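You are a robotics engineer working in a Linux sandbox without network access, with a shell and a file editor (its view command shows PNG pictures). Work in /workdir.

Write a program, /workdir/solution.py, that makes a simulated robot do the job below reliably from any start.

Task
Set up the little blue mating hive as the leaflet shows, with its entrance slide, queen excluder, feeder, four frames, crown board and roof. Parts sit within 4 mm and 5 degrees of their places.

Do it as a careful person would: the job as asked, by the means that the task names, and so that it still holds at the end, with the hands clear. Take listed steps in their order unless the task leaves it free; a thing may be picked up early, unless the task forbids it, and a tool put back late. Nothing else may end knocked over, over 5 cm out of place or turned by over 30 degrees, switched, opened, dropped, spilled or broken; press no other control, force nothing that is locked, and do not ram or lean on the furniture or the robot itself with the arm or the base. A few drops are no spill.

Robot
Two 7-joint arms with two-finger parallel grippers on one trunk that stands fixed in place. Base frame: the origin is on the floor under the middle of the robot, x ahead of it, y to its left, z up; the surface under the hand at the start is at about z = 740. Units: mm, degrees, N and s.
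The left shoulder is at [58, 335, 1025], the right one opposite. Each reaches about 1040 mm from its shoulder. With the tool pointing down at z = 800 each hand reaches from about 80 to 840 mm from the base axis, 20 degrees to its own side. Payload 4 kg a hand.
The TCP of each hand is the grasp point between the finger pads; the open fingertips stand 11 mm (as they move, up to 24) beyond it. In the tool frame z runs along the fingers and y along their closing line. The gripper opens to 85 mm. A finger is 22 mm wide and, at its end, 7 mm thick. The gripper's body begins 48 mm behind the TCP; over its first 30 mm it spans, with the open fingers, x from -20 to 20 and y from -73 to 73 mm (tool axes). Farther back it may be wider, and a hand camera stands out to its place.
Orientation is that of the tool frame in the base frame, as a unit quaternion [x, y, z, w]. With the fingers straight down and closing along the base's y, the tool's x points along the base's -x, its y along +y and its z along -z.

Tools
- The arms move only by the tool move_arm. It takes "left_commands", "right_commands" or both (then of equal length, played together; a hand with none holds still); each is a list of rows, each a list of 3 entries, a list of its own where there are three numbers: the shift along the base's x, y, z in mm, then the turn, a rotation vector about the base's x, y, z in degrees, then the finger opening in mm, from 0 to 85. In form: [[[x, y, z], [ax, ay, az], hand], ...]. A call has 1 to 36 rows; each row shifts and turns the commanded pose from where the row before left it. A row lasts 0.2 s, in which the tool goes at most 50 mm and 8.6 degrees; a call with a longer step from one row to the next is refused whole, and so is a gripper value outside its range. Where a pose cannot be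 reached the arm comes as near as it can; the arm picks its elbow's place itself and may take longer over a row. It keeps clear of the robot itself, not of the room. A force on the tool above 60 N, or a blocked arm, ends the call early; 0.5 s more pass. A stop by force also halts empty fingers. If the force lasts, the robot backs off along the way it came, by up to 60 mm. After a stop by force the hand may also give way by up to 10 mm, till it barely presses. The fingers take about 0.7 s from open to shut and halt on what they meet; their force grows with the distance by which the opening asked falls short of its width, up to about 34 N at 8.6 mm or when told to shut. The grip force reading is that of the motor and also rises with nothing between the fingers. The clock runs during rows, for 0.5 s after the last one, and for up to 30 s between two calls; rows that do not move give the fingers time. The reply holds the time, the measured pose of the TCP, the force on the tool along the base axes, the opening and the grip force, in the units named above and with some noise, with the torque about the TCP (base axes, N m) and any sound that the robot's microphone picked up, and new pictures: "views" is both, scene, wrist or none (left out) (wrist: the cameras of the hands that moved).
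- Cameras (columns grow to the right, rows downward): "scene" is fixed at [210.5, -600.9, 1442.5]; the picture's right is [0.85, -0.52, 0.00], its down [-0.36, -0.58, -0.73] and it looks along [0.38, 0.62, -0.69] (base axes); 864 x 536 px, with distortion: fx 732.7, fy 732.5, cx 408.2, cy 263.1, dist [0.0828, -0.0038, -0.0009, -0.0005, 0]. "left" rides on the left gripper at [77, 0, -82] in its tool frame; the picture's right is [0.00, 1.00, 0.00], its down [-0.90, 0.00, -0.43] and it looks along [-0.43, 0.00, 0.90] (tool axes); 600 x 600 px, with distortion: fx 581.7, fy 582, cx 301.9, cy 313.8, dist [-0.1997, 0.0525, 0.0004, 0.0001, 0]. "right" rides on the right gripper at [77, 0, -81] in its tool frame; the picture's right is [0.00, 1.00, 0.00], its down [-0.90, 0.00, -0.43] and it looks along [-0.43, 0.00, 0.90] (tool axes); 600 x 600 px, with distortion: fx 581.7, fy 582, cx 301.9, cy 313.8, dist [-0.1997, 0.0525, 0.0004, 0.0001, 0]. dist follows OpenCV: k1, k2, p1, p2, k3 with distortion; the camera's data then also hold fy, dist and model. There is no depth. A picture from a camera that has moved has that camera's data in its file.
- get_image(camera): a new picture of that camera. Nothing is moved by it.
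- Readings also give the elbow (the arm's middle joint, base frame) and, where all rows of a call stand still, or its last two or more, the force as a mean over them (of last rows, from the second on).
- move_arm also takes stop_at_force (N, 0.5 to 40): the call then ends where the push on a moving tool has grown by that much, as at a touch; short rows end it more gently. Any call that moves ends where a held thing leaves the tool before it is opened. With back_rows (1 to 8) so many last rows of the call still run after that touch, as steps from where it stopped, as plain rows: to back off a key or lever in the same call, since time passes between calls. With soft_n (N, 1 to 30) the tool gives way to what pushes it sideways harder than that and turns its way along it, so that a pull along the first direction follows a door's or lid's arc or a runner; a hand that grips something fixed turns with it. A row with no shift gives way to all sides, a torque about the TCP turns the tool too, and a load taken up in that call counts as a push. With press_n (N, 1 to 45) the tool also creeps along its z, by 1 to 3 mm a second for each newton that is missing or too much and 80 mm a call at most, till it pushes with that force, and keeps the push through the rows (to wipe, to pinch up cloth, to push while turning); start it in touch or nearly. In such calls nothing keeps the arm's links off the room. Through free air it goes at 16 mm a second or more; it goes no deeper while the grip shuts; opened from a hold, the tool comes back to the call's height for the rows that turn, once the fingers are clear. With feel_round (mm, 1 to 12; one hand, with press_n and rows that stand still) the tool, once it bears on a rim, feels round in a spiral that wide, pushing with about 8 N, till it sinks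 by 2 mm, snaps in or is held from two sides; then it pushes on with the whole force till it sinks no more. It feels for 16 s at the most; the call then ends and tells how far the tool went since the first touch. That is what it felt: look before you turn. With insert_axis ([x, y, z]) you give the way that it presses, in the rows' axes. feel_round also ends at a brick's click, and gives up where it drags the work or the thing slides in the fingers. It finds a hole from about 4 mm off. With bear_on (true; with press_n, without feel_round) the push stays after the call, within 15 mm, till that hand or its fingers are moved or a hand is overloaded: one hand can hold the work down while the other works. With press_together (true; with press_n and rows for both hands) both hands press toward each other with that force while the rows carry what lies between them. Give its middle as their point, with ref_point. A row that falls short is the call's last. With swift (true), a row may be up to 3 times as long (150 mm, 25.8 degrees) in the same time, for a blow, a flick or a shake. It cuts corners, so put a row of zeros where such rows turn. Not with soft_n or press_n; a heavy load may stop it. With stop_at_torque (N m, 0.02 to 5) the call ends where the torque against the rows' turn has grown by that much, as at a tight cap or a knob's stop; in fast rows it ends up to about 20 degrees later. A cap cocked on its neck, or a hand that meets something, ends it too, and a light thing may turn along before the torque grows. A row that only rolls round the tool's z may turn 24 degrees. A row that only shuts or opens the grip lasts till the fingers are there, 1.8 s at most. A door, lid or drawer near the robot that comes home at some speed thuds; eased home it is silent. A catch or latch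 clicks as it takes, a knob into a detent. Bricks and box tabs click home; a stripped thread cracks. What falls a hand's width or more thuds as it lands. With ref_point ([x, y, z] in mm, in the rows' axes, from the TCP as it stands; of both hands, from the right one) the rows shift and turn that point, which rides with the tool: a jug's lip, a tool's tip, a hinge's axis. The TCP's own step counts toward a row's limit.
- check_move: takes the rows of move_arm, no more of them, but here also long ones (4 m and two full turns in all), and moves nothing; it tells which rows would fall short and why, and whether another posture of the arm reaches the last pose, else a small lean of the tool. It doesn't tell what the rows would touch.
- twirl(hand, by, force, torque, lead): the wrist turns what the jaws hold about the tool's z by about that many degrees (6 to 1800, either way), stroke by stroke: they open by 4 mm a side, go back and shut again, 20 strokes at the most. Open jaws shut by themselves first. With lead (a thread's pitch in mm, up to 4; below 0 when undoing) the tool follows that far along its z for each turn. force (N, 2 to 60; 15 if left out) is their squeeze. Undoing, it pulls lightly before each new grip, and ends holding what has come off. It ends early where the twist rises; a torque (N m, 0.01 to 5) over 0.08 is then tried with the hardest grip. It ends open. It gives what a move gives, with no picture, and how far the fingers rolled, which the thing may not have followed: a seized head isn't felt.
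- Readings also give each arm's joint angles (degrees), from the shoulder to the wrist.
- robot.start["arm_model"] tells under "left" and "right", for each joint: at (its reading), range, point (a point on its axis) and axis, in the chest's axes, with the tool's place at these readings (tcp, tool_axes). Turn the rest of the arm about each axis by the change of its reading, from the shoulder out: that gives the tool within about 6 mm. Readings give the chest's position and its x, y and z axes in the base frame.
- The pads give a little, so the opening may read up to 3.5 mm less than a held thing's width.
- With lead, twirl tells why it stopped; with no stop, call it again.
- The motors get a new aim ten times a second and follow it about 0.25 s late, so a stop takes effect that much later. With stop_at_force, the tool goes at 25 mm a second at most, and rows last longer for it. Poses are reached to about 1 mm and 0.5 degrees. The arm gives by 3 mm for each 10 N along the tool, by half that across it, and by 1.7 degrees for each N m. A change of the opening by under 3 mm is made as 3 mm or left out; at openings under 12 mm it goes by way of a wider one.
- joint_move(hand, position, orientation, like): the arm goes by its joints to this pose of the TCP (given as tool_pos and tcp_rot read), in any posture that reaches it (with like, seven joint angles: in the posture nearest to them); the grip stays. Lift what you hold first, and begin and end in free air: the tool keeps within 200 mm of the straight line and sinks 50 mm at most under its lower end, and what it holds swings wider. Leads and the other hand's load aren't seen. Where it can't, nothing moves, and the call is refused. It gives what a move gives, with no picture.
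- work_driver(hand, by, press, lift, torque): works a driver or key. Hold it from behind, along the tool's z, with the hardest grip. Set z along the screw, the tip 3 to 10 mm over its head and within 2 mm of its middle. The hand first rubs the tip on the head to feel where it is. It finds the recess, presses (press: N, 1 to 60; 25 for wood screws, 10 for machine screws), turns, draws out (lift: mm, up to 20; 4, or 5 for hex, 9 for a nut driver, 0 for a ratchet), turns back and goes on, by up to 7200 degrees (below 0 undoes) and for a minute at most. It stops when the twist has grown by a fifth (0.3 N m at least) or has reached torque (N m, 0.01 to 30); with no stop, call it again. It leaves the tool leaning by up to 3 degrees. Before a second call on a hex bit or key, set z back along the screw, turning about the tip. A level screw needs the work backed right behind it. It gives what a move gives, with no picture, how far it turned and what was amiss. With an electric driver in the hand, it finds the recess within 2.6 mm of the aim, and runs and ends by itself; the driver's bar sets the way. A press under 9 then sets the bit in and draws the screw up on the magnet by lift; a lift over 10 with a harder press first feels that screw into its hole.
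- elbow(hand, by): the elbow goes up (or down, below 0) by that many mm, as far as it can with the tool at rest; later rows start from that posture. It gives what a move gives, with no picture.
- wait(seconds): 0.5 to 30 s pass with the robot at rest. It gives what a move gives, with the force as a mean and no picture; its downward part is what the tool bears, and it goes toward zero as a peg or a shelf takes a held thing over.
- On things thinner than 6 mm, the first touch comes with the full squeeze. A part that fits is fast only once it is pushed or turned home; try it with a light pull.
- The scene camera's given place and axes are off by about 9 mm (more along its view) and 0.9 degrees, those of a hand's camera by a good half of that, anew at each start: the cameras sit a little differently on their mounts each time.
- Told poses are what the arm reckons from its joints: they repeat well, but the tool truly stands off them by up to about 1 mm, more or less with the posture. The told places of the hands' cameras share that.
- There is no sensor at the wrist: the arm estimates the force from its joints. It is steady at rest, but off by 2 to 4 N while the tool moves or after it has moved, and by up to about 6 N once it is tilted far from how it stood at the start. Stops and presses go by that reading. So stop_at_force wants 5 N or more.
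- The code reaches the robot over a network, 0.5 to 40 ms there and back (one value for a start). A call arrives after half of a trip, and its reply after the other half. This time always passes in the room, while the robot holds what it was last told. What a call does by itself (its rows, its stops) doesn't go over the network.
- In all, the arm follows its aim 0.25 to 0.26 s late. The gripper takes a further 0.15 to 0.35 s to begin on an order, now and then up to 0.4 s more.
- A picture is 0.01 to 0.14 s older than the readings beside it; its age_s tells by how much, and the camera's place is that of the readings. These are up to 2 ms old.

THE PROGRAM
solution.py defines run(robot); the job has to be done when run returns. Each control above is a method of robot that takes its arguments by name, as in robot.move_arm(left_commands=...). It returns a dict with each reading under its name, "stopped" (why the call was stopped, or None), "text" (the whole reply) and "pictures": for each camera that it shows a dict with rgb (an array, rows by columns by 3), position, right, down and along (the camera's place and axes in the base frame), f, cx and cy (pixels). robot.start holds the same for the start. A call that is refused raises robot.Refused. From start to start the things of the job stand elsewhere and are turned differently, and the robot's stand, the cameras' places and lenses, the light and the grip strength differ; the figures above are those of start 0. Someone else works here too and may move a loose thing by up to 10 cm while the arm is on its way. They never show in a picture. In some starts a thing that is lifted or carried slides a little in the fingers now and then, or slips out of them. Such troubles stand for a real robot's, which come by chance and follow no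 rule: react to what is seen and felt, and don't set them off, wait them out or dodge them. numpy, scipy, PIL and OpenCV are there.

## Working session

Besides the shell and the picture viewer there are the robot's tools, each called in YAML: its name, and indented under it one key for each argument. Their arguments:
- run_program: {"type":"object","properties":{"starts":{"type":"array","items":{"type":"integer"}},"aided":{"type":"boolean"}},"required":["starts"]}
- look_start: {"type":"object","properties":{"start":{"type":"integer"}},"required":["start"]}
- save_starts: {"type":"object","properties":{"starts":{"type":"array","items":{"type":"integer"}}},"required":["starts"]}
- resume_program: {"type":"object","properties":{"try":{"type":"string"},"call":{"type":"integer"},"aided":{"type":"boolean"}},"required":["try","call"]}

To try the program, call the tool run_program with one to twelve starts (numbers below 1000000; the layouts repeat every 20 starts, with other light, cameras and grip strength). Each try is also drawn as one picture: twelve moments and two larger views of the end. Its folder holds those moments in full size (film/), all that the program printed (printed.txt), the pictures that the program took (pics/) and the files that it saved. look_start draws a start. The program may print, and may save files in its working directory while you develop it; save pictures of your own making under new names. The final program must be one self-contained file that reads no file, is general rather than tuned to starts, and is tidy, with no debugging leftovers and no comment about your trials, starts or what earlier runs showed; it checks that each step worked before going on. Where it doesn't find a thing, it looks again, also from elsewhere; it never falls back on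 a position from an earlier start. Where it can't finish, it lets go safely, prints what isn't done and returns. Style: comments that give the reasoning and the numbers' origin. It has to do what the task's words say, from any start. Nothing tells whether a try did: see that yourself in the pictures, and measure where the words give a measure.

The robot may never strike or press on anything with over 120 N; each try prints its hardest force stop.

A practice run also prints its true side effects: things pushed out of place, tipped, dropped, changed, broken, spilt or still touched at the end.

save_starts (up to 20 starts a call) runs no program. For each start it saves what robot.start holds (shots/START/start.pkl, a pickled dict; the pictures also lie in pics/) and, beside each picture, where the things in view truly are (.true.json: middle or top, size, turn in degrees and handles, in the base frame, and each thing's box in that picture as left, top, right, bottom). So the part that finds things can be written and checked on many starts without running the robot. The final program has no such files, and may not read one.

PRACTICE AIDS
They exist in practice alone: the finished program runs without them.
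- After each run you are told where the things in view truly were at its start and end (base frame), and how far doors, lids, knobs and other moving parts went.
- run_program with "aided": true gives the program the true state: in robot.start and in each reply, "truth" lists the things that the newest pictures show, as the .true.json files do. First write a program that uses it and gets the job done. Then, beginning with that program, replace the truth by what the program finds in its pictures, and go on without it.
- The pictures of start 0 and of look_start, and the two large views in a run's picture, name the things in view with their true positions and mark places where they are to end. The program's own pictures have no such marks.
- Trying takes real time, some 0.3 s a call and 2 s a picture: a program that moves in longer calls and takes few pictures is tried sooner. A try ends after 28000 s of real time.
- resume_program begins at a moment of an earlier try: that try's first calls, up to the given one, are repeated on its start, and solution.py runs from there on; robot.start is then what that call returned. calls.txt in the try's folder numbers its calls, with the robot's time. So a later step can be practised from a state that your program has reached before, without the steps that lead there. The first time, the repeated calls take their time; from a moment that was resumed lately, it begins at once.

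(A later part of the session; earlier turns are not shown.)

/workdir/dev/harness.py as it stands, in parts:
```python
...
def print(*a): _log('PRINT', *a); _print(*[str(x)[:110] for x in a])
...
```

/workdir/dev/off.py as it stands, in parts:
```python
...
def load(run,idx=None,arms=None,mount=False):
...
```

```bash
cd /workdir && cat dev/harness.py dev/m_drop.py dev/harness_end.py dev/dg.py dev/ev.py dev/ed.py; ls dev runs
```

```text
# ================================================================ development harness
import pickle, time, os, sys, traceback
np.set_printoptions(precision=1, suppress=True, linewidth=200)
_views, _state = [], dict(calls=0, t=0.0, job=None, c0=time.process_time())
def _pr(p): return 'None' if p is None else f'({p[0,3]:.1f} {p[1,3]:.1f} {p[2,3]:.1f} y{yaw_of(p):.1f} l{lean_of(p):.1f})'
_print = print
def _log(*a): _print(f"[{_state['calls']} {_state['t']:.0f}s]", *a, file=open('log.txt', 'a'), flush=True)
def print(*a): _log('PRINT', *a); _print(*[str(x)[:110] for x in a])
_view_init = View.__init__
_get = Arm.view
def _view(self):
    reply = self.robot.get_image(camera=self.side); _state['truth'] = reply.get('truth')
    return View(reply['pictures'][self.side], self)
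Arm.view = _view
def _logged_init(self, picture, arm):
    _view_init(self, picture, arm)
    _state['calls'] += 1
    self.number = len(_views); _views.append(1)
    pic = dict(picture); pic['rgb'] = cv2.imencode('.png', picture['rgb'])[1]
    job = _state['job']
    pickle.dump(dict(pic=pic, side=arm.side, pose=arm.pose, opening=arm.opening, mount=arm.mount_error,
                     other=(arm.other.pose, arm.other.opening), things=[t.pose for t in job.things], seated=[t.seated for t in job.things], lost=[t.lost for t in job.things],
                     truth=_state.get('truth'), whites=list(arm.whites), where=[f.name for f in traceback.extract_stack()[-6:-1]]), open('v%03d.pkl' % self.number, 'wb'))
View.__init__ = _logged_init
_note = Arm.note
def _noted(self, reply):
    _note(self, reply)
    if reply is not self.robot.start:
        _state['calls'] += 1; _state['t'] = reply['time']
        open('moves.txt', 'a').write(f"{_state['calls']} t{reply['time']:.1f} {self.side} {self.pose[:3,3]} J{np.round(self.joints).astype(int).tolist()} dJ{np.abs(self.posture(self.pose)[0]-self.joints).max():.0f} F{self.force} open {self.opening} jaw {self.jaw} {[f.name for f in traceback.extract_stack()[-5:-2]]} {reply['stopped'] or ''} {reply.get('sound','')}\n")
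        if reply['stopped']: _log('STOP', self.side, reply['stopped'][:150], self.force, [f.name for f in traceback.extract_stack()[-5:-2]])
        for line in reply['text'].split('\n'):
            if 'sound' in line.lower() or 'heard' in line.lower(): _log('TEXT', line[:200])
Arm.note = _noted
_bench_init = Bench.__init__
def _binit(self, robot): _state['job'] = self; _bench_init(self, robot)
Bench.__init__ = _binit
def _wrap(cls, name, show):
    f = getattr(cls, name)
    def g(self, *a, **k):
        c = time.process_time(); r = f(self, *a, **k)
        _log(name, show(self, r, *a, **k), f'{time.process_time()-c:.1f}cpu'); return r
    setattr(cls, name, g)
_accept = Bench.accept
def _acc(self, thing, pose, shares, *a):
    before = thing.pose; r = _accept(self, thing, pose, shares, *a)
    d = '' if before is None else f'moved {(inv(before)@pose)[:3,3]} {rotation_vector(inv(before)@pose)}'
    if r or traceback.extract_stack()[-2].name != '<genexpr>' or shares[0] > 0.6: _log('   ', 'OK ' if r else 'no ', thing.name, _pr(pose), f'{shares[0]:.2f}/{shares[1]:.2f}', d, f'v{len(_views)-1}', traceback.extract_stack()[-3].name); return r
Bench.accept = _acc
def _g(thing, grip): return f'grip{[i for i,g in enumerate(GRIPS[thing.shape]) if g is grip]} w{grip.width} at {grip.tool[:3,3]} z{grip.tool[:3,2].round(2).tolist()}'
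_wrap(Job, 'choose_grip', lambda s, r, p, *m: r and f'{p.name} {r[0].side} {_g(p, r[1])} lean {tool_lean(p.pose@r[1].tool):.0f}')
_wrap(Job, 'choose_push', lambda s, r, p, a: r and f'{r[0].side} {r[1][:3,3]} -> {r[2][:3,3]}')
_wrap(Job, 'carrying', lambda s, r, g: f'{r[0].side} {_g(s.hive, r[1])} to {_pr(g)} at {r[2][0][2,3]} n{len(r[2])}')
_wrap(Job, 'meeting', lambda s, r, a, p, t, g: r and f'{_pr(r[0])} {_g(p, r[1])}')
_wrap(Job, 'shut_on', lambda s, r, a, t, g: f'{t.name} opening {a.opening} F{a.force}')
_wrap(Job, 'check_seat', lambda s, r, p, *a: f'{p.name} SEATED={p.seated} {[(np.round((inv(x)@p.pose)[:3,3],1), rotation_vector(inv(x)@p.pose)) for x in p.seats(s.hive.pose) if gap(x,p.pose)[1]<90]}')
_wrap(Bench, 'calibrated', lambda s, r, a: f'{a.side} {a.mount_error[:3,3]} {rotation_vector(a.mount_error)}')
_lg = Job.let_go
def _letgo(self, arm, opening):
    p = arm.load
    if p is not None and p.seat is not None: _log('let_go', p.name, 'over seat', f'{p.pose[2,3]-TABLE-p.seat[2,3]:.1f}', 'F', arm.force)
    _lg(self, arm, opening)
Job.let_go = _letgo
_mv = Arm.move
DROPS, _rng = {}, np.random.default_rng(0)
_shut = Job.shut_on
def _shut_on(self, arm, thing, grip):
    arm.drop_in = None
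    _shut(self, arm, thing, grip)
    chance, most, low, high = DROPS.get(thing.name, (0, 0, 0, 0))
    if _rng.random() < chance and _state.setdefault('n' + thing.name, 0) < most and _state.get('drops', 0) < DROPS.get('all', 99):
        arm.drop_in = _rng.uniform(low, high)
Job.shut_on = _shut_on
def _move(self, *poses, **k):
    if self.load and getattr(self, 'drop_in', None) is not None:
        for i, (a, b) in enumerate(zip((self.pose, *poses), poses)):
            d = gap(a, b)[0]
            if d > self.drop_in:
                r = _mv(self, *poses[:i], between(a, b, self.drop_in / d), **k); self.drop_in = None
                if r: return r
                _state['n' + self.load.name] += 1; _state['drops'] = _state.get('drops', 0) + 1
                _log('FORCED DROP', self.load.name, _pr(self.load.pose), 'hive', _pr(_state['job'].hive.pose))
                step = (unit(b[:3, 3] - a[:3, 3]) * (4 if k.get('step', 40) > 15 else 0)).tolist()
                self.note(self.robot.move_arm(**{self.side + '_commands': [[step, [0, 0, 0], float(min(85, self.load.grip.width + 8))]] * 5 + [[[0, 0, 0], [0, 0, 0], 0.0]] * 2}))
                return 'the held thing left the tool (forced)'
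            self.drop_in -= d
    r = _mv(self, *poses, **k)
    open('moves.txt', 'a').write(f"      err {self.pose[:3,3]-poses[-1][:3,3]} {gap(self.pose, poses[-1])[1]:.1f}deg\n") if gap(self.pose, poses[-1])[0] > 0.7 else 0
    if r == FELL_SHORT: _log('SHORT', self.side, self.pose[:3,3]-poses[-1][:3,3], self.joints, self.posture(poses[-1]), [f.name for f in traceback.extract_stack()[-5:-1]])
    return r
Arm.move = _move
_wrap(Arm, 'swing_to', lambda s, r, p: f'{s.side} {r}')
_recover = Job.recover
def _rec(self, thing, *a, **k):
    _state['troubles'] = _state.get('troubles', 0) + 1
    if _state['troubles'] > MAX_TROUBLES: raise SystemExit('dev stop')
    return _recover(self, thing, *a, **k)
Job.recover = _rec
_find = Bench.find
def _fnd(self, thing, *a, **k):
    _log('find', thing.name); _state['find_views'] = len(_views)
    try: return _find(self, thing, *a, **k)
    finally: _state['find_views'] = None
Bench.find = _fnd
_look = Bench.look
def _lk(self, *a):
    if _state.get('find_views') is not None and len(_views) - _state['find_views'] >= MAX_FIND_VIEWS: raise SystemExit('dev stop in find')
    return _look(self, *a)
Bench.look = _lk
MAX_TROUBLES, MAX_FIND_VIEWS = 10, 12
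_run = run
def run(robot):
    global _rng
    _rng = np.random.default_rng(int(abs(sum(p['rgb'][::7, ::7].astype(int).sum() for p in robot.start['pictures'].values()))))
    try: _run(robot)
    except SystemExit as e: print('DEV', e)
DROPS = {'all': 3, 'queen excluder': (0.5, 1, 100, 520), 'feeder': (0.4, 1, 100, 330), 'frame': (0.3, 2, 110, 430), 'crown board': (0.4, 1, 60, 400), 'roof': (0.4, 1, 60, 450)}

"""dg.py RUN from to : digest of a log between two call numbers"""
import sys,re
a,b=int(sys.argv[2]),int(sys.argv[3]); w=int(sys.argv[4]) if len(sys.argv)>4 else 150
for l in open(f'/workdir/runs/{sys.argv[1]}/log.txt'):
    m=re.match(r'\[(\d+) \d+s\] *(.*)',l)
    if m and a<=int(m.group(1))<=b:
        t=m.group(2)
        if re.match(r'OK  hive.*see_hive',t) and not re.search(r'moved \[[^\]]*([3-9]|\d\d)\.\d?',t): continue
        t=re.sub(r'stopped in row \d+ \(\w+ hand\): ','',t).replace('the force on the tool changed by as much as was asked','touch').replace('queen ','')
        t=re.sub(r'; the commanded pose.*?(\[|$)',r' \1',t); t=re.sub(r' +',' ',t)
        print(m.group(1),t[:w])
"""ev.py RUNPREFIX : slips and troubles"""
import sys,glob,re,numpy as np
for d in sorted(glob.glob(f'/workdir/runs/{sys.argv[1]}_*'),key=lambda s:int(s.split('start')[-1])):
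    L=open(d+'/log.txt').read().split('\n'); M={l.split()[0]:l for l in open(d+'/moves.txt') if l[0]!=' '}
    print('==',d.split('/')[-1]); last=None
    for l in L:
        m=re.match(r'\[(\d+) (\d+)s\]',l)
        if not m: continue
        if ' shut_on ' in l and 'opening' in l: last=m; fresh=True; name=l.split('shut_on ')[1].split(' opening')[0]
        if 'left the tool' in l and 'STOP' in l or 'slipped' in l:
            a,b=M.get(last.group(1),''),M.get(m.group(1),'')
            pa,pb=[np.array(re.search(r'\[(.*?)\]',x).group(1).split(),float) if x else np.zeros(3) for x in (a,b)]
            print('  SLIP',l[:12],name,'dt',int(m.group(2))-int(last.group(2)),'moved',np.round(pb-pa),b.split("jaw")[-1][:50].strip())
        elif 'PRINT' in l and 'left the tool' not in l: print('  ',l[:110])
        elif '<genexpr>' in l and 'OK' in l and 'moved' in l:
            v=[np.array(x.split(),float) for x in re.findall(r'\[([-\d. ]+)\]',l.split('moved')[1])]
            if np.linalg.norm(v[0])>3 or np.linalg.norm(v[1])>3: print('  slid',l[:12],l.split('OK')[1].split('(')[0],v[0],v[1])
def sub(f, a, b, n=1):
    f={'A':'a_base','B':'b_shapes','C':'c_view','D':'d_arm','E':'e_bench','J':'f_job'}.get(f,f)
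    f=f'/workdir/src/{f}.py' if '/' not in f else f
    s=open(f).read(); assert s.count(a)>=1, (f,a); open(f,'w').write(s.replace(a,b,n))
def cut(f, a, b, new):
    """replace from the start of a up to (not including) b"""
    f={'A':'a_base','B':'b_shapes','C':'c_view','D':'d_arm','E':'e_bench','J':'f_job'}.get(f,f)
    f=f'/workdir/src/{f}.py' if '/' not in f else f
    s=open(f).read(); i=s.index(a); k=s.index(b,i+1) if b else len(s); open(f,'w').write(s[:i]+new+s[k:])
dev:
__pycache__
build.sh
dg.py
ed.py
ev.py
g0.py
g1.py
g2.py
g3.py
g4.py
harness.py
harness_end.py
m_drop.py
m_excl.py
m_excl2.py
m_survey.py
mkstate.py
off.py
sh.py
sheet.py
t1.py
t10.py
t11.py
t12.py
t13.py
t14.py
t15.py
t16.py
t17.py
t18.py
t19.py
t2.py
t20.py
t21.py
t22.py
t23.py
t24.py
t3.py
t30.py
t31.py
t4.py
t5.py
t6.py
t7.py
t8.py
t9.py
xlib.py

runs:
002_start1
003_start6
004_start6
005_start6
006_start6
007_start6
008_start6
009_start0
009_start1
009_start10
009_start13
009_start16
009_start17
009_start2
009_start7
009_start8
010_start0
011_start3
012_start3
013_start3
014_start3
014_start4
015_start3
015_start5
015_start6
015_start8
016_start0
016_start1
016_start10
016_start11
016_start12
016_start13
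016_start14
016_start2
016_start4
016_start5
016_start7
016_start9
017_start9
018_start9
019_start9
020_start9
021_start1
021_start13
021_start15
021_start16
021_start17
021_start18
021_start19
021_start2
021_start3
021_start5
021_start6
021_start8
```

```bash
cd /workdir && sed -n 268,296p src/f_job.py; python3 dev/dg.py 021_start1 0 900 170 | grep -v " no " | head -150
```

```text
        if lies_flat(part):
            arm.feel_to(lifted(start, -5), step=5)
            arm.move(end @ inv(start) @ arm.pose, step=5, press_n=6)
        elif not arm.feel_to(start, step=5):
            arm.feel_to(end, step=5)
        arm.move(lifted(between(arm.pose, start, 0.03), 6), backed(arm.pose, STAND_OFF), step=12)
        part.pose = shift(*(end - start)[:2, 3], 0) @ part.pose

    def let_go(self, arm, opening):
        """Open the fingers and draw them back from the thing."""
        arm.load = None
        if opening != arm.jaw:
            arm.grip(min(85, opening))
        arm.move(backed(arm.pose, 25), step=8)
        arm.move(backed(arm.pose, 35), step=18)

    def check_hold(self, arm):
        if not arm.holds(arm.load.grip.width):
            raise Trouble(f'the {arm.load.name} has slipped out')

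    def see_in_hand(self, arm, part, views):
        """Find how a held part sits in the fingers."""
        # Between flat pads it can slide along them and turn about their closing line, no more.
        closing = np.abs(part.in_hand[1, :3])
        spreads = (np.r_[2 + size * (1 - closing), 2 + 1.5 * size * closing] for size in (2, 10, 30))
        if not any(self.follow(part, views, spread) for spread in spreads):
            raise Trouble(f'the {part.name} was not seen in the hand')
        part.in_hand = inv(arm.pose) @ part.pose

9 OK hive (568.7 147.6 740.0 y98.4 l0.1) 0.95/0.79 moved [-4.9 -5.9 0. ] [-0. -0. -0.3] v3 g
9 calibrated right [ 3.2 -2.2 0.7] [-0.1 0.3 0.2] 2.6cpu
16 OK hive (568.4 147.3 740.0 y97.6 l0.2) 0.95/0.80 moved [-0.2 0.3 0. ] [ 0.1 -0.1 -0.9] v6 g
16 calibrated left [ 5.6 -2.9 -0.6] [ 0.4 0.1 -0.1] 2.4cpu
18 swing_to left True 0.0cpu
21 OK fittings board (554.7 -180.4 738.5 y-88.1 l0.0) 0.92/0.99 v7 survey
27 OK frame (616.1 -73.3 747.6 y-88.2 l0.1) 0.94/0.96 moved [-0.1 -0.1 -0.4] [-0.1 0.1 -0.1] v10 survey
27 OK frame (617.9 -123.0 748.2 y-88.2 l0.3) 0.84/0.97 moved [-0.3 -0. 0.2] [ 0.1 0.3 -0.1] v10 survey
27 OK frame (619.7 -173.1 747.5 y-88.2 l0.2) 0.95/0.98 moved [-0.2 0.2 -0.5] [ 0.1 0.2 -0.1] v10 survey
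27 OK frame (621.4 -223.9 747.3 y-88.2 l0.3) 0.95/0.98 moved [ 0.6 0.2 -0.7] [ 0.1 -0.3 -0.1] v10 survey
27 OK excluder (622.4 -283.6 748.1 y-88.2 l1.2) 0.95/0.48 moved [ 0.3 -0.7 0.1] [ 0.1 1.2 -0.1] v10 survey
27 OK feeder (489.4 -97.8 748.2 y29.0 l0.2) 0.93/0.68 v10 survey
27 find entrance slide
33 OK entrance slide (465.9 -282.2 749.7 y-78.1 l78.9) 0.96/0.50 v13 find
39 OK entrance slide (465.7 -281.3 749.3 y-78.1 l78.2) 0.85/0.68 moved [-0.9 -0.3 -0.1] [-0.7 0.1 -0.4] v16 confirm
43 OK roof (611.0 434.4 747.1 y84.3 l0.1) 0.86/0.76 v18 survey
43 OK crown board (454.7 449.9 747.3 y84.4 l0.3) 0.99/0.99 v18 survey
43 OK parts board (538.7 441.5 739.0 y-95.6 l0.1) 0.96/0.96 v18 survey
43 carrying left grip[15] w12 at [ 0. 50. 105.7] z[0.0, 0.0, -1.0] to (539.7 100.5 740.0 y-90.0 l0.0) at 760.0 n34 0.3cpu
45 OK hive (568.5 150.5 739.6 y97.4 l0.2) 0.73/0.99 moved [ 3.1 -0.5 -0.4] [-0. -0.2 -0.2] v19 last_look
53 shut_on hive opening 12.1 F[ 1.2 -1.3 1.4] 0.0cpu
66 OK hive (540.1 105.4 740.5 y-90.2 l0.2) 0.95/0.80 moved [-4.7 0.6 0.5] [-0.1 0.2 -0.2] v22 confirm
66 meeting None 0.0cpu
66 meeting (432.4 -236.1 915.2 y174.4 l48.5) grip[0] w16 at [ 0. -20.3 76.2] z[0.0, 0.26, -0.97] 0.3cpu
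66 choose_grip entrance slide right grip[371] w40 at [ 0. 19.1 32. ] z[0.0, -1.0, 0.0] lean 12 2.8cpu
69 OK entrance slide (464.9 -281.3 749.4 y-78.2 l77.9) 0.93/0.50 moved [-0.1 -0.1 0.8] [-0.3 -0.2 -0.1] v23 last_look
77 shut_on entrance slide opening 40.0 F[-0.2 1.5 0.1] 0.0cpu
78 meeting (432.4 -236.1 915.2 y174.4 l48.5) grip[0] w16 at [ 0. -20.3 76.2] z[0.0, 0.26, -0.97] 0.3cpu
82 OK entrance slide (430.8 -238.8 915.3 y174.2 l49.6) 0.90/0.97 moved [ 0.9 1.8 -1.6] [ 1.1 -0.1 -0.3] v25 <genexpr>
90 shut_on entrance slide opening 16.0 F[ 3.5 2.8 -1.6] 0.0cpu
90 let_go entrance slide over seat 163.3 F [-2.2 0. 0.6]
98 OK entrance slide (467.6 150.8 865.8 y-91.3 l1.3) 0.78/0.94 moved [-0.6 -1.7 -0.3] [ 0.2 -1.2 -0.7] v27 <genexpr>
106 OK entrance slide (476.9 149.3 800.8 y-89.6 l0.9) 0.78/0.95 moved [ 0.3 -0.2 -0.6] [-1.1 0. -0.3] v29 <genexpr>
115 let_go entrance slide over seat 0.4 F [1. 0.1 7. ]
120 OK entrance slide (483.0 150.0 752.3 y-89.1 l1.9) 0.87/0.98 moved [-0.1 1. -0.1] [ 2.2 -0.2 0.5] v31 check_seat
120 check_seat entrance slide SEATED=True [(array([-0.6, 1.9, 0.3]), array([ 1.9, -0. , 0.1]))] 3.0cpu
120 choose_grip excluder right grip[15] w3 at [ 0. 0. 90.6] z[0.0, 0.0, -1.0] lean 1 0.1cpu
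122 OK excluder (622.5 -283.6 748.1 y-88.2 l1.3) 0.95/0.41 moved [ 0. 0.1 -0. ] [0. 0.1 0. ] v32 last_look
130 shut_on excluder opening 2.7 F[-1.4 0.9 0.4] 0.0cpu
136 OK excluder (539.8 65.5 864.5 y-89.4 l0.4) 0.86/0.33 moved [-0.8 -0.7 -0.7] [-0.2 0.1 0.1] v34 <genexpr>
145 let_go excluder over seat -0.2 F [-1.7 -0.3 3.5]
150 OK excluder (540.1 66.4 751.7 y-89.6 l0.2) 0.94/0.39 moved [ 0.2 -0.1 -0.1] [ 0.1 0.4 -0.1] v36 check_seat
150 check_seat excluder SEATED=True [(array([-0.3, -0.2, -0.3]), array([ 0.1, 0.2, -0. ]))] 2.3cpu
150 choose_grip feeder right grip[34] w10 at [ 0. 0. 93.2] z[0.0, 0.0, -1.0] lean 0 0.1cpu
152 OK feeder (490.3 -98.5 748.3 y29.1 l0.1) 0.78/0.56 moved [ 0.4 -1. 0.1] [-0. -0.1 0.1] v37 last_look
160 shut_on feeder opening 10.0 F[-1. -0.2 2.1] 0.0cpu
165 OK feeder (541.7 35.6 864.7 y90.9 l1.2) 0.75/0.71 moved [ 0.9 -1.4 -0.7] [-1.4 -0.1 0.4] v39 <genexpr>
169 let_go feeder over seat 0.6 F [-1.7 0.4 2.6]
174 OK feeder (537.0 34.8 752.0 y88.8 l1.2) 0.87/0.46 moved [-0.6 3. -0.7] [ 1.5 0.5 -1.1] v41 check_seat
174 check_seat feeder SEATED=True [(array([ 0.1, 2.5, -0. ]), array([ 1.1, 0.4, -1.2]))] 3.3cpu
174 choose_grip frame right grip[19] w16 at [ 0. -2. 100.6] z[0.0, 0.17, -0.98] lean 10 0.1cpu
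176 OK frame (616.7 -73.4 747.2 y-88.2 l0.2) 0.93/0.96 moved [ 0.2 0.5 -0.4] [-0. 0.1 0. ] v42 last_look
184 shut_on frame opening 16.0 F[-0.1 1.6 0.7] 0.0cpu
190 OK frame (540.3 181.7 865.3 y-90.8 l0.1) 0.91/0.99 moved [-0.1 0.2 -0.4] [ 0.1 0.1 -0.8] v44 <genexpr>
208 OK frame (535.6 180.4 761.7 y-90.4 l2.6) 0.93/0.89 moved [ 2. -3. 0.7] [ 0.2 -2.6 -0.4] v46 check_seat
208 check_seat frame SEATED=False [(array([ 4.3, -3.2, 0.7]), array([ 0.2, -2.6, -0.5]))] 2.2cpu
208 choose_grip frame right grip[19] w16 at [ 0. -2. 100.6] z[0.0, 0.17, -0.98] lean 10 0.1cpu
210 OK frame (617.9 -124.3 747.8 y-88.3 l0.4) 0.90/0.96 moved [ 1.3 0. -0.4] [ 0.1 -0. -0. ] v47 last_look
218 shut_on frame opening 16.0 F[-0.8 1.2 1.4] 0.0cpu
223 OK frame (539.0 185.0 865.8 y-90.9 l0.4) 0.90/0.99 moved [ 0.1 -0.1 -0.8] [-0.4 -0.4 -1. ] v49 <genexpr>
227 STOP right touch [-1.2 1.4 2. ] ['set_in', 'feel_to', '_move']
227 PRINT The frame did not go home: touch 
231 OK frame (539.2 185.2 867.2 y-90.5 l0.2) 0.91/0.99 moved [-0.3 -0.8 1.2] [-0.3 0. -0.1] v51 <genexpr>
239 STOP right touch [-0.8 1.5 2. ] ['set_in', 'feel_to', '_move']
239 PRINT The frame did not go home: touch 
243 OK frame (538.4 183.9 865.7 y-90.2 l0.5) 0.92/0.98 moved [ 0.5 -1. -0.3] [-0.5 -0.2 0.1] v53 <genexpr>
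251 STOP right touch [-0.4 0.7 1.5] ['set_in', 'feel_to', '_move']
251 PRINT The frame did not go home: touch 
255 OK frame (539.0 184.2 866.4 y-90.3 l0.5) 0.91/0.98 moved [ 0.2 0. -0. ] [-0.2 0. 0. ] v55 <genexpr>
263 STOP right touch [-0.4 1.5 1.5] ['set_in', 'feel_to', '_move']
263 PRINT The frame did not go home: touch 
264 PRINT Trying again: the frame would not go in
268 OK frame (538.5 183.9 866.8 y-89.9 l0.7) 0.89/0.99 moved [0.8 0.1 0.2] [-0.2 -0.6 0.4] v57 <genexpr>
276 STOP right touch [-1.2 1.3 1.1] ['set_in', 'feel_to', '_move']
276 PRINT The frame did not go home: touch 
280 OK frame (537.8 184.9 866.3 y-89.8 l0.9) 0.91/0.98 moved [ 0.3 -0.6 0. ] [-0.5 -0.1 -0.2] v59 <genexpr>
286 STOP right touch [-0.2 1.4 1.6] ['set_in', 'feel_to', '_move']
286 PRINT The frame did not go home: touch 
290 OK frame (538.6 185.3 867.9 y-90.2 l0.1) 0.91/0.97 moved [-0.5 -1.2 0.2] [-0.2 0.1 0.2] v61 <genexpr>
296 STOP right touch [-0.5 1.4 1. ] ['set_in', 'feel_to', '_move']
296 PRINT The frame did not go home: touch 
300 OK frame (538.3 184.5 866.1 y-90.2 l0.2) 0.91/0.97 moved [ 0.4 -0.1 -0. ] [-0.1 -0.2 0. ] v63 <genexpr>
302 STOP right touch [-1.1 1.5 1.6] ['set_in', 'feel_to', '_move']
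302 PRINT The frame did not go home: touch 
303 PRINT Trying again: the frame would not go in
307 OK frame (538.1 183.7 866.0 y-90.2 l0.3) 0.90/0.98 moved [ 0.1 -0.2 0.1] [-0.1 -0.1 -0. ] v65 <genexpr>
315 STOP right touch [-0.5 1.7 1.9] ['set_in', 'feel_to', '_move']
315 PRINT The frame did not go home: touch 
319 OK frame (539.1 184.4 866.3 y-90.3 l0.3) 0.91/0.98 moved [-0.1 -0.1 -0.2] [-0. -0.1 0.1] v67 <genexpr>
327 STOP right touch [-1.4 0.6 1. ] ['set_in', 'feel_to', '_move']
327 PRINT The frame did not go home: touch 
331 OK frame (539.1 184.2 866.6 y-90.0 l0.1) 0.92/0.98 moved [ 0.4 -0.2 0.1] [-0.1 0. -0.1] v69 <genexpr>
335 STOP right touch [-1.3 0.9 2.2] ['set_in', 'feel_to', '_move']
335 PRINT The frame did not go home: touch 
339 OK frame (539.0 183.7 865.3 y-90.4 l0.1) 0.91/0.98 moved [-0.3 -0. 0.1] [-0.1 0. 0.2] v71 <genexpr>
343 STOP right touch [-1.1 0.6 2.1] ['set_in', 'feel_to', '_move']
343 PRINT The frame did not go home: touch 
344 PRINT Trying again: the frame would not go in
348 STOP right touch [-0.8 1.8 0.9] ['put_down', 'feel_to', '_move']
348 let_go frame over seat -13.3 F [-0.8 1.8 0.9]
357 OK frame (620.2 -174.0 746.6 y-88.1 l0.1) 0.95/0.98 moved [ 0.9 0.5 -1. ] [-0.1 -0.3 0.1] v74 take_stock
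357 find frame
363 OK frame (515.8 -89.9 747.0 y-89.7 l0.2) 0.94/0.99 moved [-0.7 0.5 -0.7] [-0.1 0.7 0.6] v77 find
369 OK frame (516.3 -90.4 747.1 y-89.6 l0.2) 0.97/0.99 moved [0.5 0.5 0.1] [ 0.1 -0.4 0. ] v80 confirm
369 check_seat frame SEATED=False [(array([274.9, -21.6, -13.9]), array([ 0.1, -0.2, 0.6]))] 1.0cpu
375 choose_grip frame left grip[14] w16 at [ 0. 0. 100.8] z[0.0, 0.0, -1.0] lean 0 0.1cpu
378 OK frame (516.0 -91.2 747.1 y-90.4 l0.2) 0.91/0.98 moved [ 0.8 -0.3 0. ] [ 0. 0. -0.8] v84 last_look
386 shut_on frame opening 16.0 F[ 1.9 -1.5 -1. ] 0.0cpu
391 OK frame (536.6 186.5 864.9 y-89.5 l0.6) 0.91/0.99 moved [-1.9 -1.6 -0.6] [-0.2 0.3 0.6] v86 <genexpr>
397 OK frame (538.5 185.6 866.9 y90.7 l0.5) 0.88/0.99 moved [1.9 0.3 0.1] [-0.6 -0.1 -0.2] v88 <genexpr>
405 STOP left touch [1.8 0. 1.1] ['set_in', 'feel_to', '_move']
405 PRINT The frame did not go home: touch 
410 OK frame (539.1 183.6 865.7 y90.2 l0.8) 0.93/0.98 moved [0.3 0.1 0.1] [ 0. -0.4 0. ] v90 <genexpr>
418 STOP left touch [ 1.7 -0.1 1.1] ['set_in', 'feel_to', '_move']
418 PRINT The frame did not go home: touch 
422 OK frame (539.9 182.7 865.8 y90.3 l0.1) 0.91/0.99 moved [ 0.3 -0.1 0.2] [ 0. -0.2 -0. ] v92 <genexpr>
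424 STOP left touch [ 3. -0.5 1.4] ['set_in', 'feel_to', '_move']
424 PRINT The frame did not go home: touch 
428 OK frame (539.4 183.3 866.0 y90.8 l0.2) 0.92/0.99 moved [0.1 0.2 0.2] [-0. -0. 0.] v94 <genexpr>
433 STOP left touch [0.7 0.5 1.5] ['set_in', 'feel_to', '_move']
433 PRINT The frame did not go home: touch 
434 PRINT Trying again: the frame would not go in
438 OK frame (539.5 183.7 865.8 y90.4 l0.1) 0.93/0.99 moved [-0.2 0.3 -0.1] [0.1 0.1 0. ] v96 <genexpr>
446 STOP left touch [2.3 0.1 0.7] ['set_in', 'feel_to', '_move']
446 PRINT The frame did not go home: touch 
450 OK frame (540.7 182.7 865.6 y90.4 l0.5) 0.90/0.99 moved [ 0.1 -0.1 0. ] [-0.1 -0.1 -0. ] v98 <genexpr>
458 STOP left touch [ 1.3 -1.8 1.8] ['set_in', 'feel_to', '_move']
458 PRINT The frame did not go home: touch 
462 OK frame (539.6 182.6 865.4 y90.2 l0.5) 0.89/0.99 moved [0.1 0.2 0. ] [ 0. -0. 0.] v100 <genexpr>
470 STOP left touch [0.8 0.1 1.9] ['set_in', 'feel_to', '_move']
470 PRINT The frame did not go home: touch 
474 OK frame (539.8 183.0 866.2 y90.4 l0.1) 0.90/0.99 moved [-0.2 -0. 0.1] [ 0. -0.1 0. ] v102 <genexpr>
476 STOP left touch [ 1.7 -0.5 0. ] ['set_in', 'feel_to', '_move']
476 PRINT The frame did not go home: touch 
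477 PRINT Trying again: the frame would not go in
481 OK frame (540.1 183.0 865.8 y90.4 l0.1) 0.91/0.98 moved [ 0.1 -0.2 -0.2] [0. 0. 0.1] v104 <genexpr>
483 STOP left touch [ 2.3 -0.5 1.7] ['set_in', 'feel_to', '_move']
483 PRINT The frame did not go home: touch 
487 OK frame (540.8 183.8 866.1 y90.4 l0.5) 0.93/0.97 moved [ 0.4 -0.2 -0.1] [-0. 0. -0.] v106 <genexpr>
495 STOP left touch [ 2.6 -0.8 2.2] ['set_in', 'feel_to', '_move']
495 PRINT The frame did not go home: touch 
499 OK frame (539.0 183.3 866.1 y90.4 l0.6) 0.92/0.99 moved [ 0.1 0.4 -0. ] [ 0.2 -0.1 -0. ] v108 <genexpr>
503 STOP left touch [1.8 0.5 0.7] ['set_in', 'feel_to', '_move']
503 PRINT The frame did not go home: touch 
507 OK frame (539.6 183.2 866.0 y90.3 l0.5) 0.90/0.98 moved [-0.1 -0.2 0.3] [-0.1 0. 0.1] v110 <genexpr>
515 STOP left touch [2.2 0.5 2.3] ['set_in', 'feel_to', '_move']
515 PRINT The frame did not go home: touch 
516 PRINT Trying again: the frame would not go in
521 STOP left touch [ 2.4 -0.9 0.3] ['put_down', 'feel_to', '_move']
521 let_go frame over seat -14.0 F [ 2.4 -0.9 0.3]
```

```bash
cd /workdir && cat dev/off.py; grep -E "^\[(17[0-9]|18[0-9]|19[0-9]|20[0-9]|21[0-9]|22[0-9]) " runs/021_start1/log.txt | grep hive | cut -c1-170; grep -A1 -E "^(18[4-9]|19[0-9]|20[0-9]) " runs/021_start1/moves.txt | cut -c1-220
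```

```text
"""offline helpers: load logged views"""
import pickle, glob, json, time, sys, os
import numpy as np, cv2
_src=''.join(open(f).read() for f in sorted(glob.glob('/workdir/src/[a-z]_*.py')))
exec(compile(_src,'solution_src','exec'),globals())
np.set_printoptions(precision=1, suppress=True, linewidth=200)
class FakeArm:
    def __init__(s,side): s.side=side; s.mount_error=np.eye(4); s.whites=[]; s.pose=np.eye(4); s.opening=85; s.other=s
    @property
    def shape(s): return hand_shape(round(s.opening))
class FakeRobot:
    def __init__(s,n=0): s.start=pickle.load(open(f'/workdir/shots/{n}/start.pkl','rb'))
def job_at(run,n):
    d=pickle.load(open(f'/workdir/runs/{run}/v{n:03d}.pkl','rb')); j=Job(FakeRobot())
    for t,p,s in zip(j.things,d['things'],d['seated']): t.pose=p; t.seated=s; t.lost=p is None
    for t,l in zip(j.things,d.get('lost',[])): t.lost=l
    a=j.left if d['side']=='left' else j.right
    a.pose=a.aim=d['pose']; a.opening=d['opening']; a.other.pose,a.other.opening=d['other']; a.other.aim=a.other.pose
    if j.crown.seated: j.hive.shape=COVERED_HIVE
    return j
def load(run,idx=None,arms=None,mount=False):
    arms=arms or {'left':FakeArm('left'),'right':FakeArm('right')}
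    fs=sorted(glob.glob(f'/workdir/runs/{run}/v[0-9]*.pkl')); out=[]
    for i,f in enumerate(fs):
        if idx is not None and i not in idx: out.append(None); continue
        d=pickle.load(open(f,'rb')); a=arms[d['side']]; a.pose=d['pose']; a.opening=d['opening']
        a.other=FakeArm('x'); a.other.pose,a.other.opening=d.get('other',(np.eye(4),85))
        if mount: a.mount_error=d['mount']; a.whites=list(d['whites'])[:-1]
        p=dict(d['pic']); p['rgb']=cv2.imdecode(p['rgb'],1)
        v=View(p,a); v.raw=p['rgb']; v.where=d['where']; v.things=d.get('things'); v.number=i; out.append(v)
    return out,arms
def truth(s):
    T={}
    for f in sorted(glob.glob(f'/workdir/shots/{s%20}/pics/*.true.json')):
        for t in json.load(open(f))['things']:
            T.setdefault(t['name'],[])
            if all(np.linalg.norm(np.subtract(t['centre'],o['centre']))>3 for o in T[t['name']]): T[t['name']].append(t)
    return T
def draw(v,things,k=1,col=(255,0,255)):
    im=cv2.resize(v.raw[...,::-1],None,fx=k,fy=k,interpolation=cv2.INTER_CUBIC).copy()
    for shape,pose in things:
        P=np.vstack([shape.edge_points+d*shape.edge_ways for d in (-1,0,1)])
        ok=~hidden(apply(inv(pose),v.camera[:3,3]),P,shape.boxes)
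        for u in (v.project(apply(pose,P[ok]))+0.5)*k-0.5:
            if 0<=u[0]<im.shape[1]-1 and 0<=u[1]<im.shape[0]-1: im[int(u[1]+.5),int(u[0]+.5)]=col
    return im
def sheet(name,ims,cols,sc=1):
    ims=[cv2.resize(i,None,fx=sc,fy=sc,interpolation=cv2.INTER_AREA) if sc!=1 else i for i in ims]
    while len(ims)%cols: ims.append(ims[0]*0)
    cv2.imwrite(f'/workdir/tmp/{name}.png',np.vstack([np.hstack(ims[i:i+cols]) for i in range(0,len(ims),cols)]))
def pr(p): return f'({p[0,3]:.1f} {p[1,3]:.1f} {p[2,3]:.1f} yaw {yaw_of(p):.1f} lean {lean_of(p):.1f})'
def paint_image(v):
    im=np.zeros(v.raw.shape,np.uint8)
    for n,c in dict(grey=(90,90,90),red=(0,0,255),wood=(40,110,190),yellow=(0,255,255),green=(0,200,0),blue=(255,80,0)).items(): im[v.paints[n]]=c
    return im
def job_truth(s):
    T=truth(s); j=Job(FakeRobot(s%20))
    def P(t,mid): return shift(t['centre'])@turn(Z,t['yaw'])@turn(X,t['tilt'])@shift(-np.array(mid))
    def F(t,z): return flat(*t['centre'][:2],z,t['yaw'])
    g=lambda n:T[n][0] if n in T else None
    j.hive.pose=F(g('mating hive'),740)@shift(0,11,0)
    j.fittings_board.pose=F(g('mating hive fittings board'),740)
    pb=g('mating hive parts board'); j.parts_board.pose=F(pb,740) if pb else j.fittings_board.pose@shift(-600,0,0)
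    for t,r in zip([*j.frames,j.excluder],RACKS): t.pose=j.fittings_board.pose@r
    j.feeder.pose=F(g('fondant feeder'),748)
    if g('crown board'): j.crown.pose=F(g('crown board'),748)
    if g('hive roof'): j.roof.pose=F(g('hive roof'),748)
    j.slide.pose=P(g('entrance slide'),(0,-9.75,35))
    for t in j.things: t.lost=False
    if s in (2,7,17):
        fs=sorted(glob.glob(f'/workdir/runs/009_start{s}/v[0-9]*.pkl'))
        j.slide.pose=pickle.load(open('/workdir/tmp/slides.pkl','rb'))[s]
    return j
[174 403s]     OK  hive (539.5 105.9 739.5 y-90.0 l0.4) 0.85/0.66 moved [-0.3 -0.2 -0.5] [-0.   0.4  0. ] v41 see_hive
[190 435s]     OK  hive (538.5 106.4 739.1 y-90.0 l0.2) 0.89/0.46 moved [-0.5 -1.  -0.9] [-0.   0.2 -0. ] v44 see_hive
[208 458s]     OK  hive (538.9 108.7 739.3 y-89.9 l0.3) 0.95/0.43 moved [-2.3  0.4 -0.7] [-0.   0.3  0.1] v46 see_hive
[223 481s]     OK  hive (538.5 108.8 738.7 y-90.3 l0.2) 0.88/0.36 moved [-0.  -0.3 -1.3] [-0.1  0.2 -0.3] v49 see_hive
184 t419.4 right [614.3 -74.6 848. ] J[23, 45, -6, 78, 12, 49, -33] dJ6 F[-0.1  1.6  0.7] open 16.0 jaw 0 ['shut_on', 'grip', '_move']  
185 t420.7 right [614.3 -74.1 878.1] J[22, 43, -8, 76, 12, 53, -33] dJ8 F[-0.4 -0.5 -0.1] open 16.0 jaw 0 ['fetch', 'take', '_move']  
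186 t425.8 left [ 400.4  470.4 1050.3] J[-16, 9, 8, 96, -1, 75, 24] dJ8 F[ 1.9 -0.2 -0.3] open 84.8 jaw 85.0 ['rest', 'travel', '_move']  
187 t430.3 right [538.1 181.6 966.3] J[49, 57, -5, 31, 12, 86, -52] dJ5 F[-0.1  1.7  0.8] open 16.0 jaw 0 ['go', 'travel', '_move']  
      err [ 0.6 -0.3 -0.3] 0.0deg
188 t434.8 left [ 480.2  306.6 1059.1] J[-4, 12, 14, 96, -30, 74, -83] dJ14 F[-0.3  2.1  0.8] open 84.8 jaw 85.0 ['go', 'travel', '_move']  
191 t439.1 right [536.1 183.  966.9] J[49, 57, -5, 31, 12, 86, -51] dJ5 F[-1.3  0.7  1.5] open 16.0 jaw 0 ['line_up', 'settle', '_move']  
192 t439.8 right [536.6 181.9 967. ] J[49, 56, -6, 31, 12, 86, -51] dJ6 F[-0.4  0.7 -0.6] open 16.0 jaw 0 ['line_up', 'settle', '_move']  
193 t440.5 right [536.1 182.9 967.2] J[49, 56, -6, 31, 12, 86, -51] dJ6 F[-0.8  1.1  0.5] open 16.0 jaw 0 ['line_up', 'settle', '_move']  
194 t441.2 right [536.2 182.  966.9] J[49, 57, -5, 30, 12, 87, -51] dJ5 F[-0.2  1.2  0. ] open 16.0 jaw 0 ['set_in', 'settle', '_move']  
195 t441.9 right [536.9 182.7 967.8] J[49, 57, -5, 31, 12, 87, -51] dJ5 F[-1.   1.2  0.5] open 16.0 jaw 0 ['set_in', 'settle', '_move']  
      err [0.5 0.2 0.8] 0.3deg
196 t442.6 right [536.8 182.8 966.6] J[49, 57, -5, 31, 12, 86, -51] dJ5 F[-0.5  1.   0.9] open 16.0 jaw 0 ['set_in', 'settle', '_move']  
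197 t443.6 right [536.4 182.7 962.1] J[49, 57, -5, 32, 12, 86, -51] dJ5 F[-0.8  0.4  0.2] open 16.0 jaw 0 ['set_in', 'feel_to', '_move']  
198 t448.0 right [536.3 182.4 890.2] J[49, 58, -5, 43, 12, 74, -54] dJ5 F[-0.7  1.   1. ] open 16.0 jaw 0 ['set_in', 'feel_to', '_move']  
      err [-0.2 -0.2  1.2] 0.4deg
199 t449.5 right [536.2 182.6 871.2] J[49, 58, -5, 45, 12, 71, -54] dJ5 F[-1.   1.3  0.9] open 16.0 jaw 0 ['set_in', 'feel_to', '_move']  
200 t450.9 right [536.1 182.4 871.2] J[49, 58, -5, 45, 12, 71, -54] dJ5 F[-1.1  0.3  0.8] open 20.7 jaw 21 ['press_frame', 'grip', '_move']  
201 t452.3 right [538.2 182.6 888.4] J[46, 67, -8, 23, 8, 91, -48] dJ8 F[-0.9  1.5  0.2] open 20.7 jaw 21 ['set_in', 'press_frame', '_move']  
202 t453.4 right [538.4 182.5 888.3] J[46, 67, -8, 23, 8, 91, -48] dJ8 F[-0.4  0.8 -0.3] open 0.0 jaw 0 ['press_frame', 'grip', '_move']  
203 t454.3 right [538.4 182.9 884.6] J[46, 67, -8, 23, 8, 90, -48] dJ8 F[-0.9  0.5  0.4] open 0.0 jaw 0 ['press_frame', 'feel_to', '_move']  
204 t455.6 right [538.3 182.2 875.1] J[45, 67, -8, 24, 7, 89, -48] dJ8 F[-1.1 -0.5  6.5] open 0.0 jaw 0 ['press_frame', 'feel_to', '_move']  
      err [-0.2 -0.2  4.6] 0.3deg
205 t456.9 right [538.9 181.9 895.2] J[46, 68, -8, 19, 7, 93, -47] dJ8 F[-0.1  1.2  0.7] open 0.0 jaw 0 ['_letgo', 'let_go', '_move']  
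      err [ 0.6 -0.3 -4.9] 0.1deg
206 t457.9 right [538.6 182.1 930.4] J[46, 71, -7, 4, 7, 105, -46] dJ7 F[-0.3  0.6  0. ] open 0.0 jaw 0 ['_letgo', 'let_go', '_move']  
209 t464.6 right [ 607.1 -124.   898.7] J[16, 38, -10, 81, 12, 52, -28] dJ10 F[-1.3  0.5  1.9] open 38.1 jaw 38 ['go', 'travel', '_move']  
      err [0.2 0.2 0.7] 0.4deg
```

```bash
cd /workdir/dev && cat sh.py; python3 -c "
import pickle
for n in (41,43,45,46,49):
    d=pickle.load(open(f'../runs/021_start1/v{n:03d}.pkl','rb'))
    t=d['truth']
    print(n,d['side'])
    if t:
      for cam,v in (t.items() if isinstance(t,dict) else [('x',t)]):
        for x in (v['things'] if isinstance(v,dict) else v):
          if 'hive' == x['name'][-4:] or 'frame' in x['name'] or 'feeder' in x['name']: print('   ',x['name'],x['centre'],x['yaw'],x['tilt'])
"; python3 sh.py 021_start1 43 44 45 46 48 49
```

```text
"""sh.py run n n n ... : show views with the believed things (from the next view's record)"""
from off import *
run=sys.argv[1]; ns=[int(a) for a in sys.argv[2:]]
vs,_=load(run,idx=ns,mount=True); ims=[]
for n in ns:
    v=vs[n]; d=pickle.load(open(f'/workdir/runs/{run}/v{n:03d}.pkl','rb')); v.arm=FakeArm('x'); v.arm.mount_error=d['mount']
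    j=job_at(run,n); im=draw(v,[(t.shape,t.pose) for t in j.things if t.pose is not None and 'board' not in t.name[-6:] or t is j.crown and t.pose is not None])
    cv2.putText(im,f'{n} {d["side"]} {d["where"][-2]}',(5,20),0,0.6,(0,0,255),2); ims.append(im)
sheet('a',ims,min(3,len(ims)))
41 left
    mating hive [530.0, 105.0, 801.0] -90.0 0
    fondant feeder [540.0, 34.0, 800.0] -91.0 0
    foundation frame [618.0, -75.0, 792.0] -88.0 0
    foundation frame [619.0, -125.0, 792.0] -88.0 0
    foundation frame [620.0, -175.0, 792.0] -88.0 0
    foundation frame [622.0, -225.0, 792.0] -88.0 0
43 right
    mating hive [530.0, 105.0, 801.0] -90.0 0
    fondant feeder [540.0, 34.0, 800.0] -91.0 0
    foundation frame [542.0, 181.0, 911.0] -90.0 1
    foundation frame [619.0, -125.0, 792.0] -88.0 0
    foundation frame [620.0, -175.0, 792.0] -88.0 0
    foundation frame [622.0, -225.0, 792.0] -88.0 0
45 right
    mating hive [530.0, 107.0, 801.0] -90.0 0
    fondant feeder [540.0, 37.0, 800.0] -91.0 0
    foundation frame [541.0, 183.0, 806.0] -90.0 0
    foundation frame [619.0, -125.0, 792.0] -88.0 0
    foundation frame [620.0, -175.0, 792.0] -88.0 0
    foundation frame [622.0, -225.0, 792.0] -88.0 0
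46 left
    mating hive [530.0, 107.0, 801.0] -90.0 0
    fondant feeder [540.0, 37.0, 800.0] -91.0 0
    foundation frame [541.0, 183.0, 806.0] -90.0 0
    foundation frame [619.0, -125.0, 792.0] -88.0 0
    foundation frame [620.0, -175.0, 792.0] -88.0 0
    foundation frame [622.0, -225.0, 792.0] -88.0 0
49 left
    mating hive [530.0, 107.0, 801.0] -90.0 0
    fondant feeder [540.0, 37.0, 800.0] -91.0 0
    foundation frame [541.0, 183.0, 806.0] -90.0 0
    foundation frame [541.0, 184.0, 911.0] -90.0 1
    foundation frame [620.0, -175.0, 792.0] -88.0 0
    foundation frame [622.0, -225.0, 792.0] -88.0 0
```

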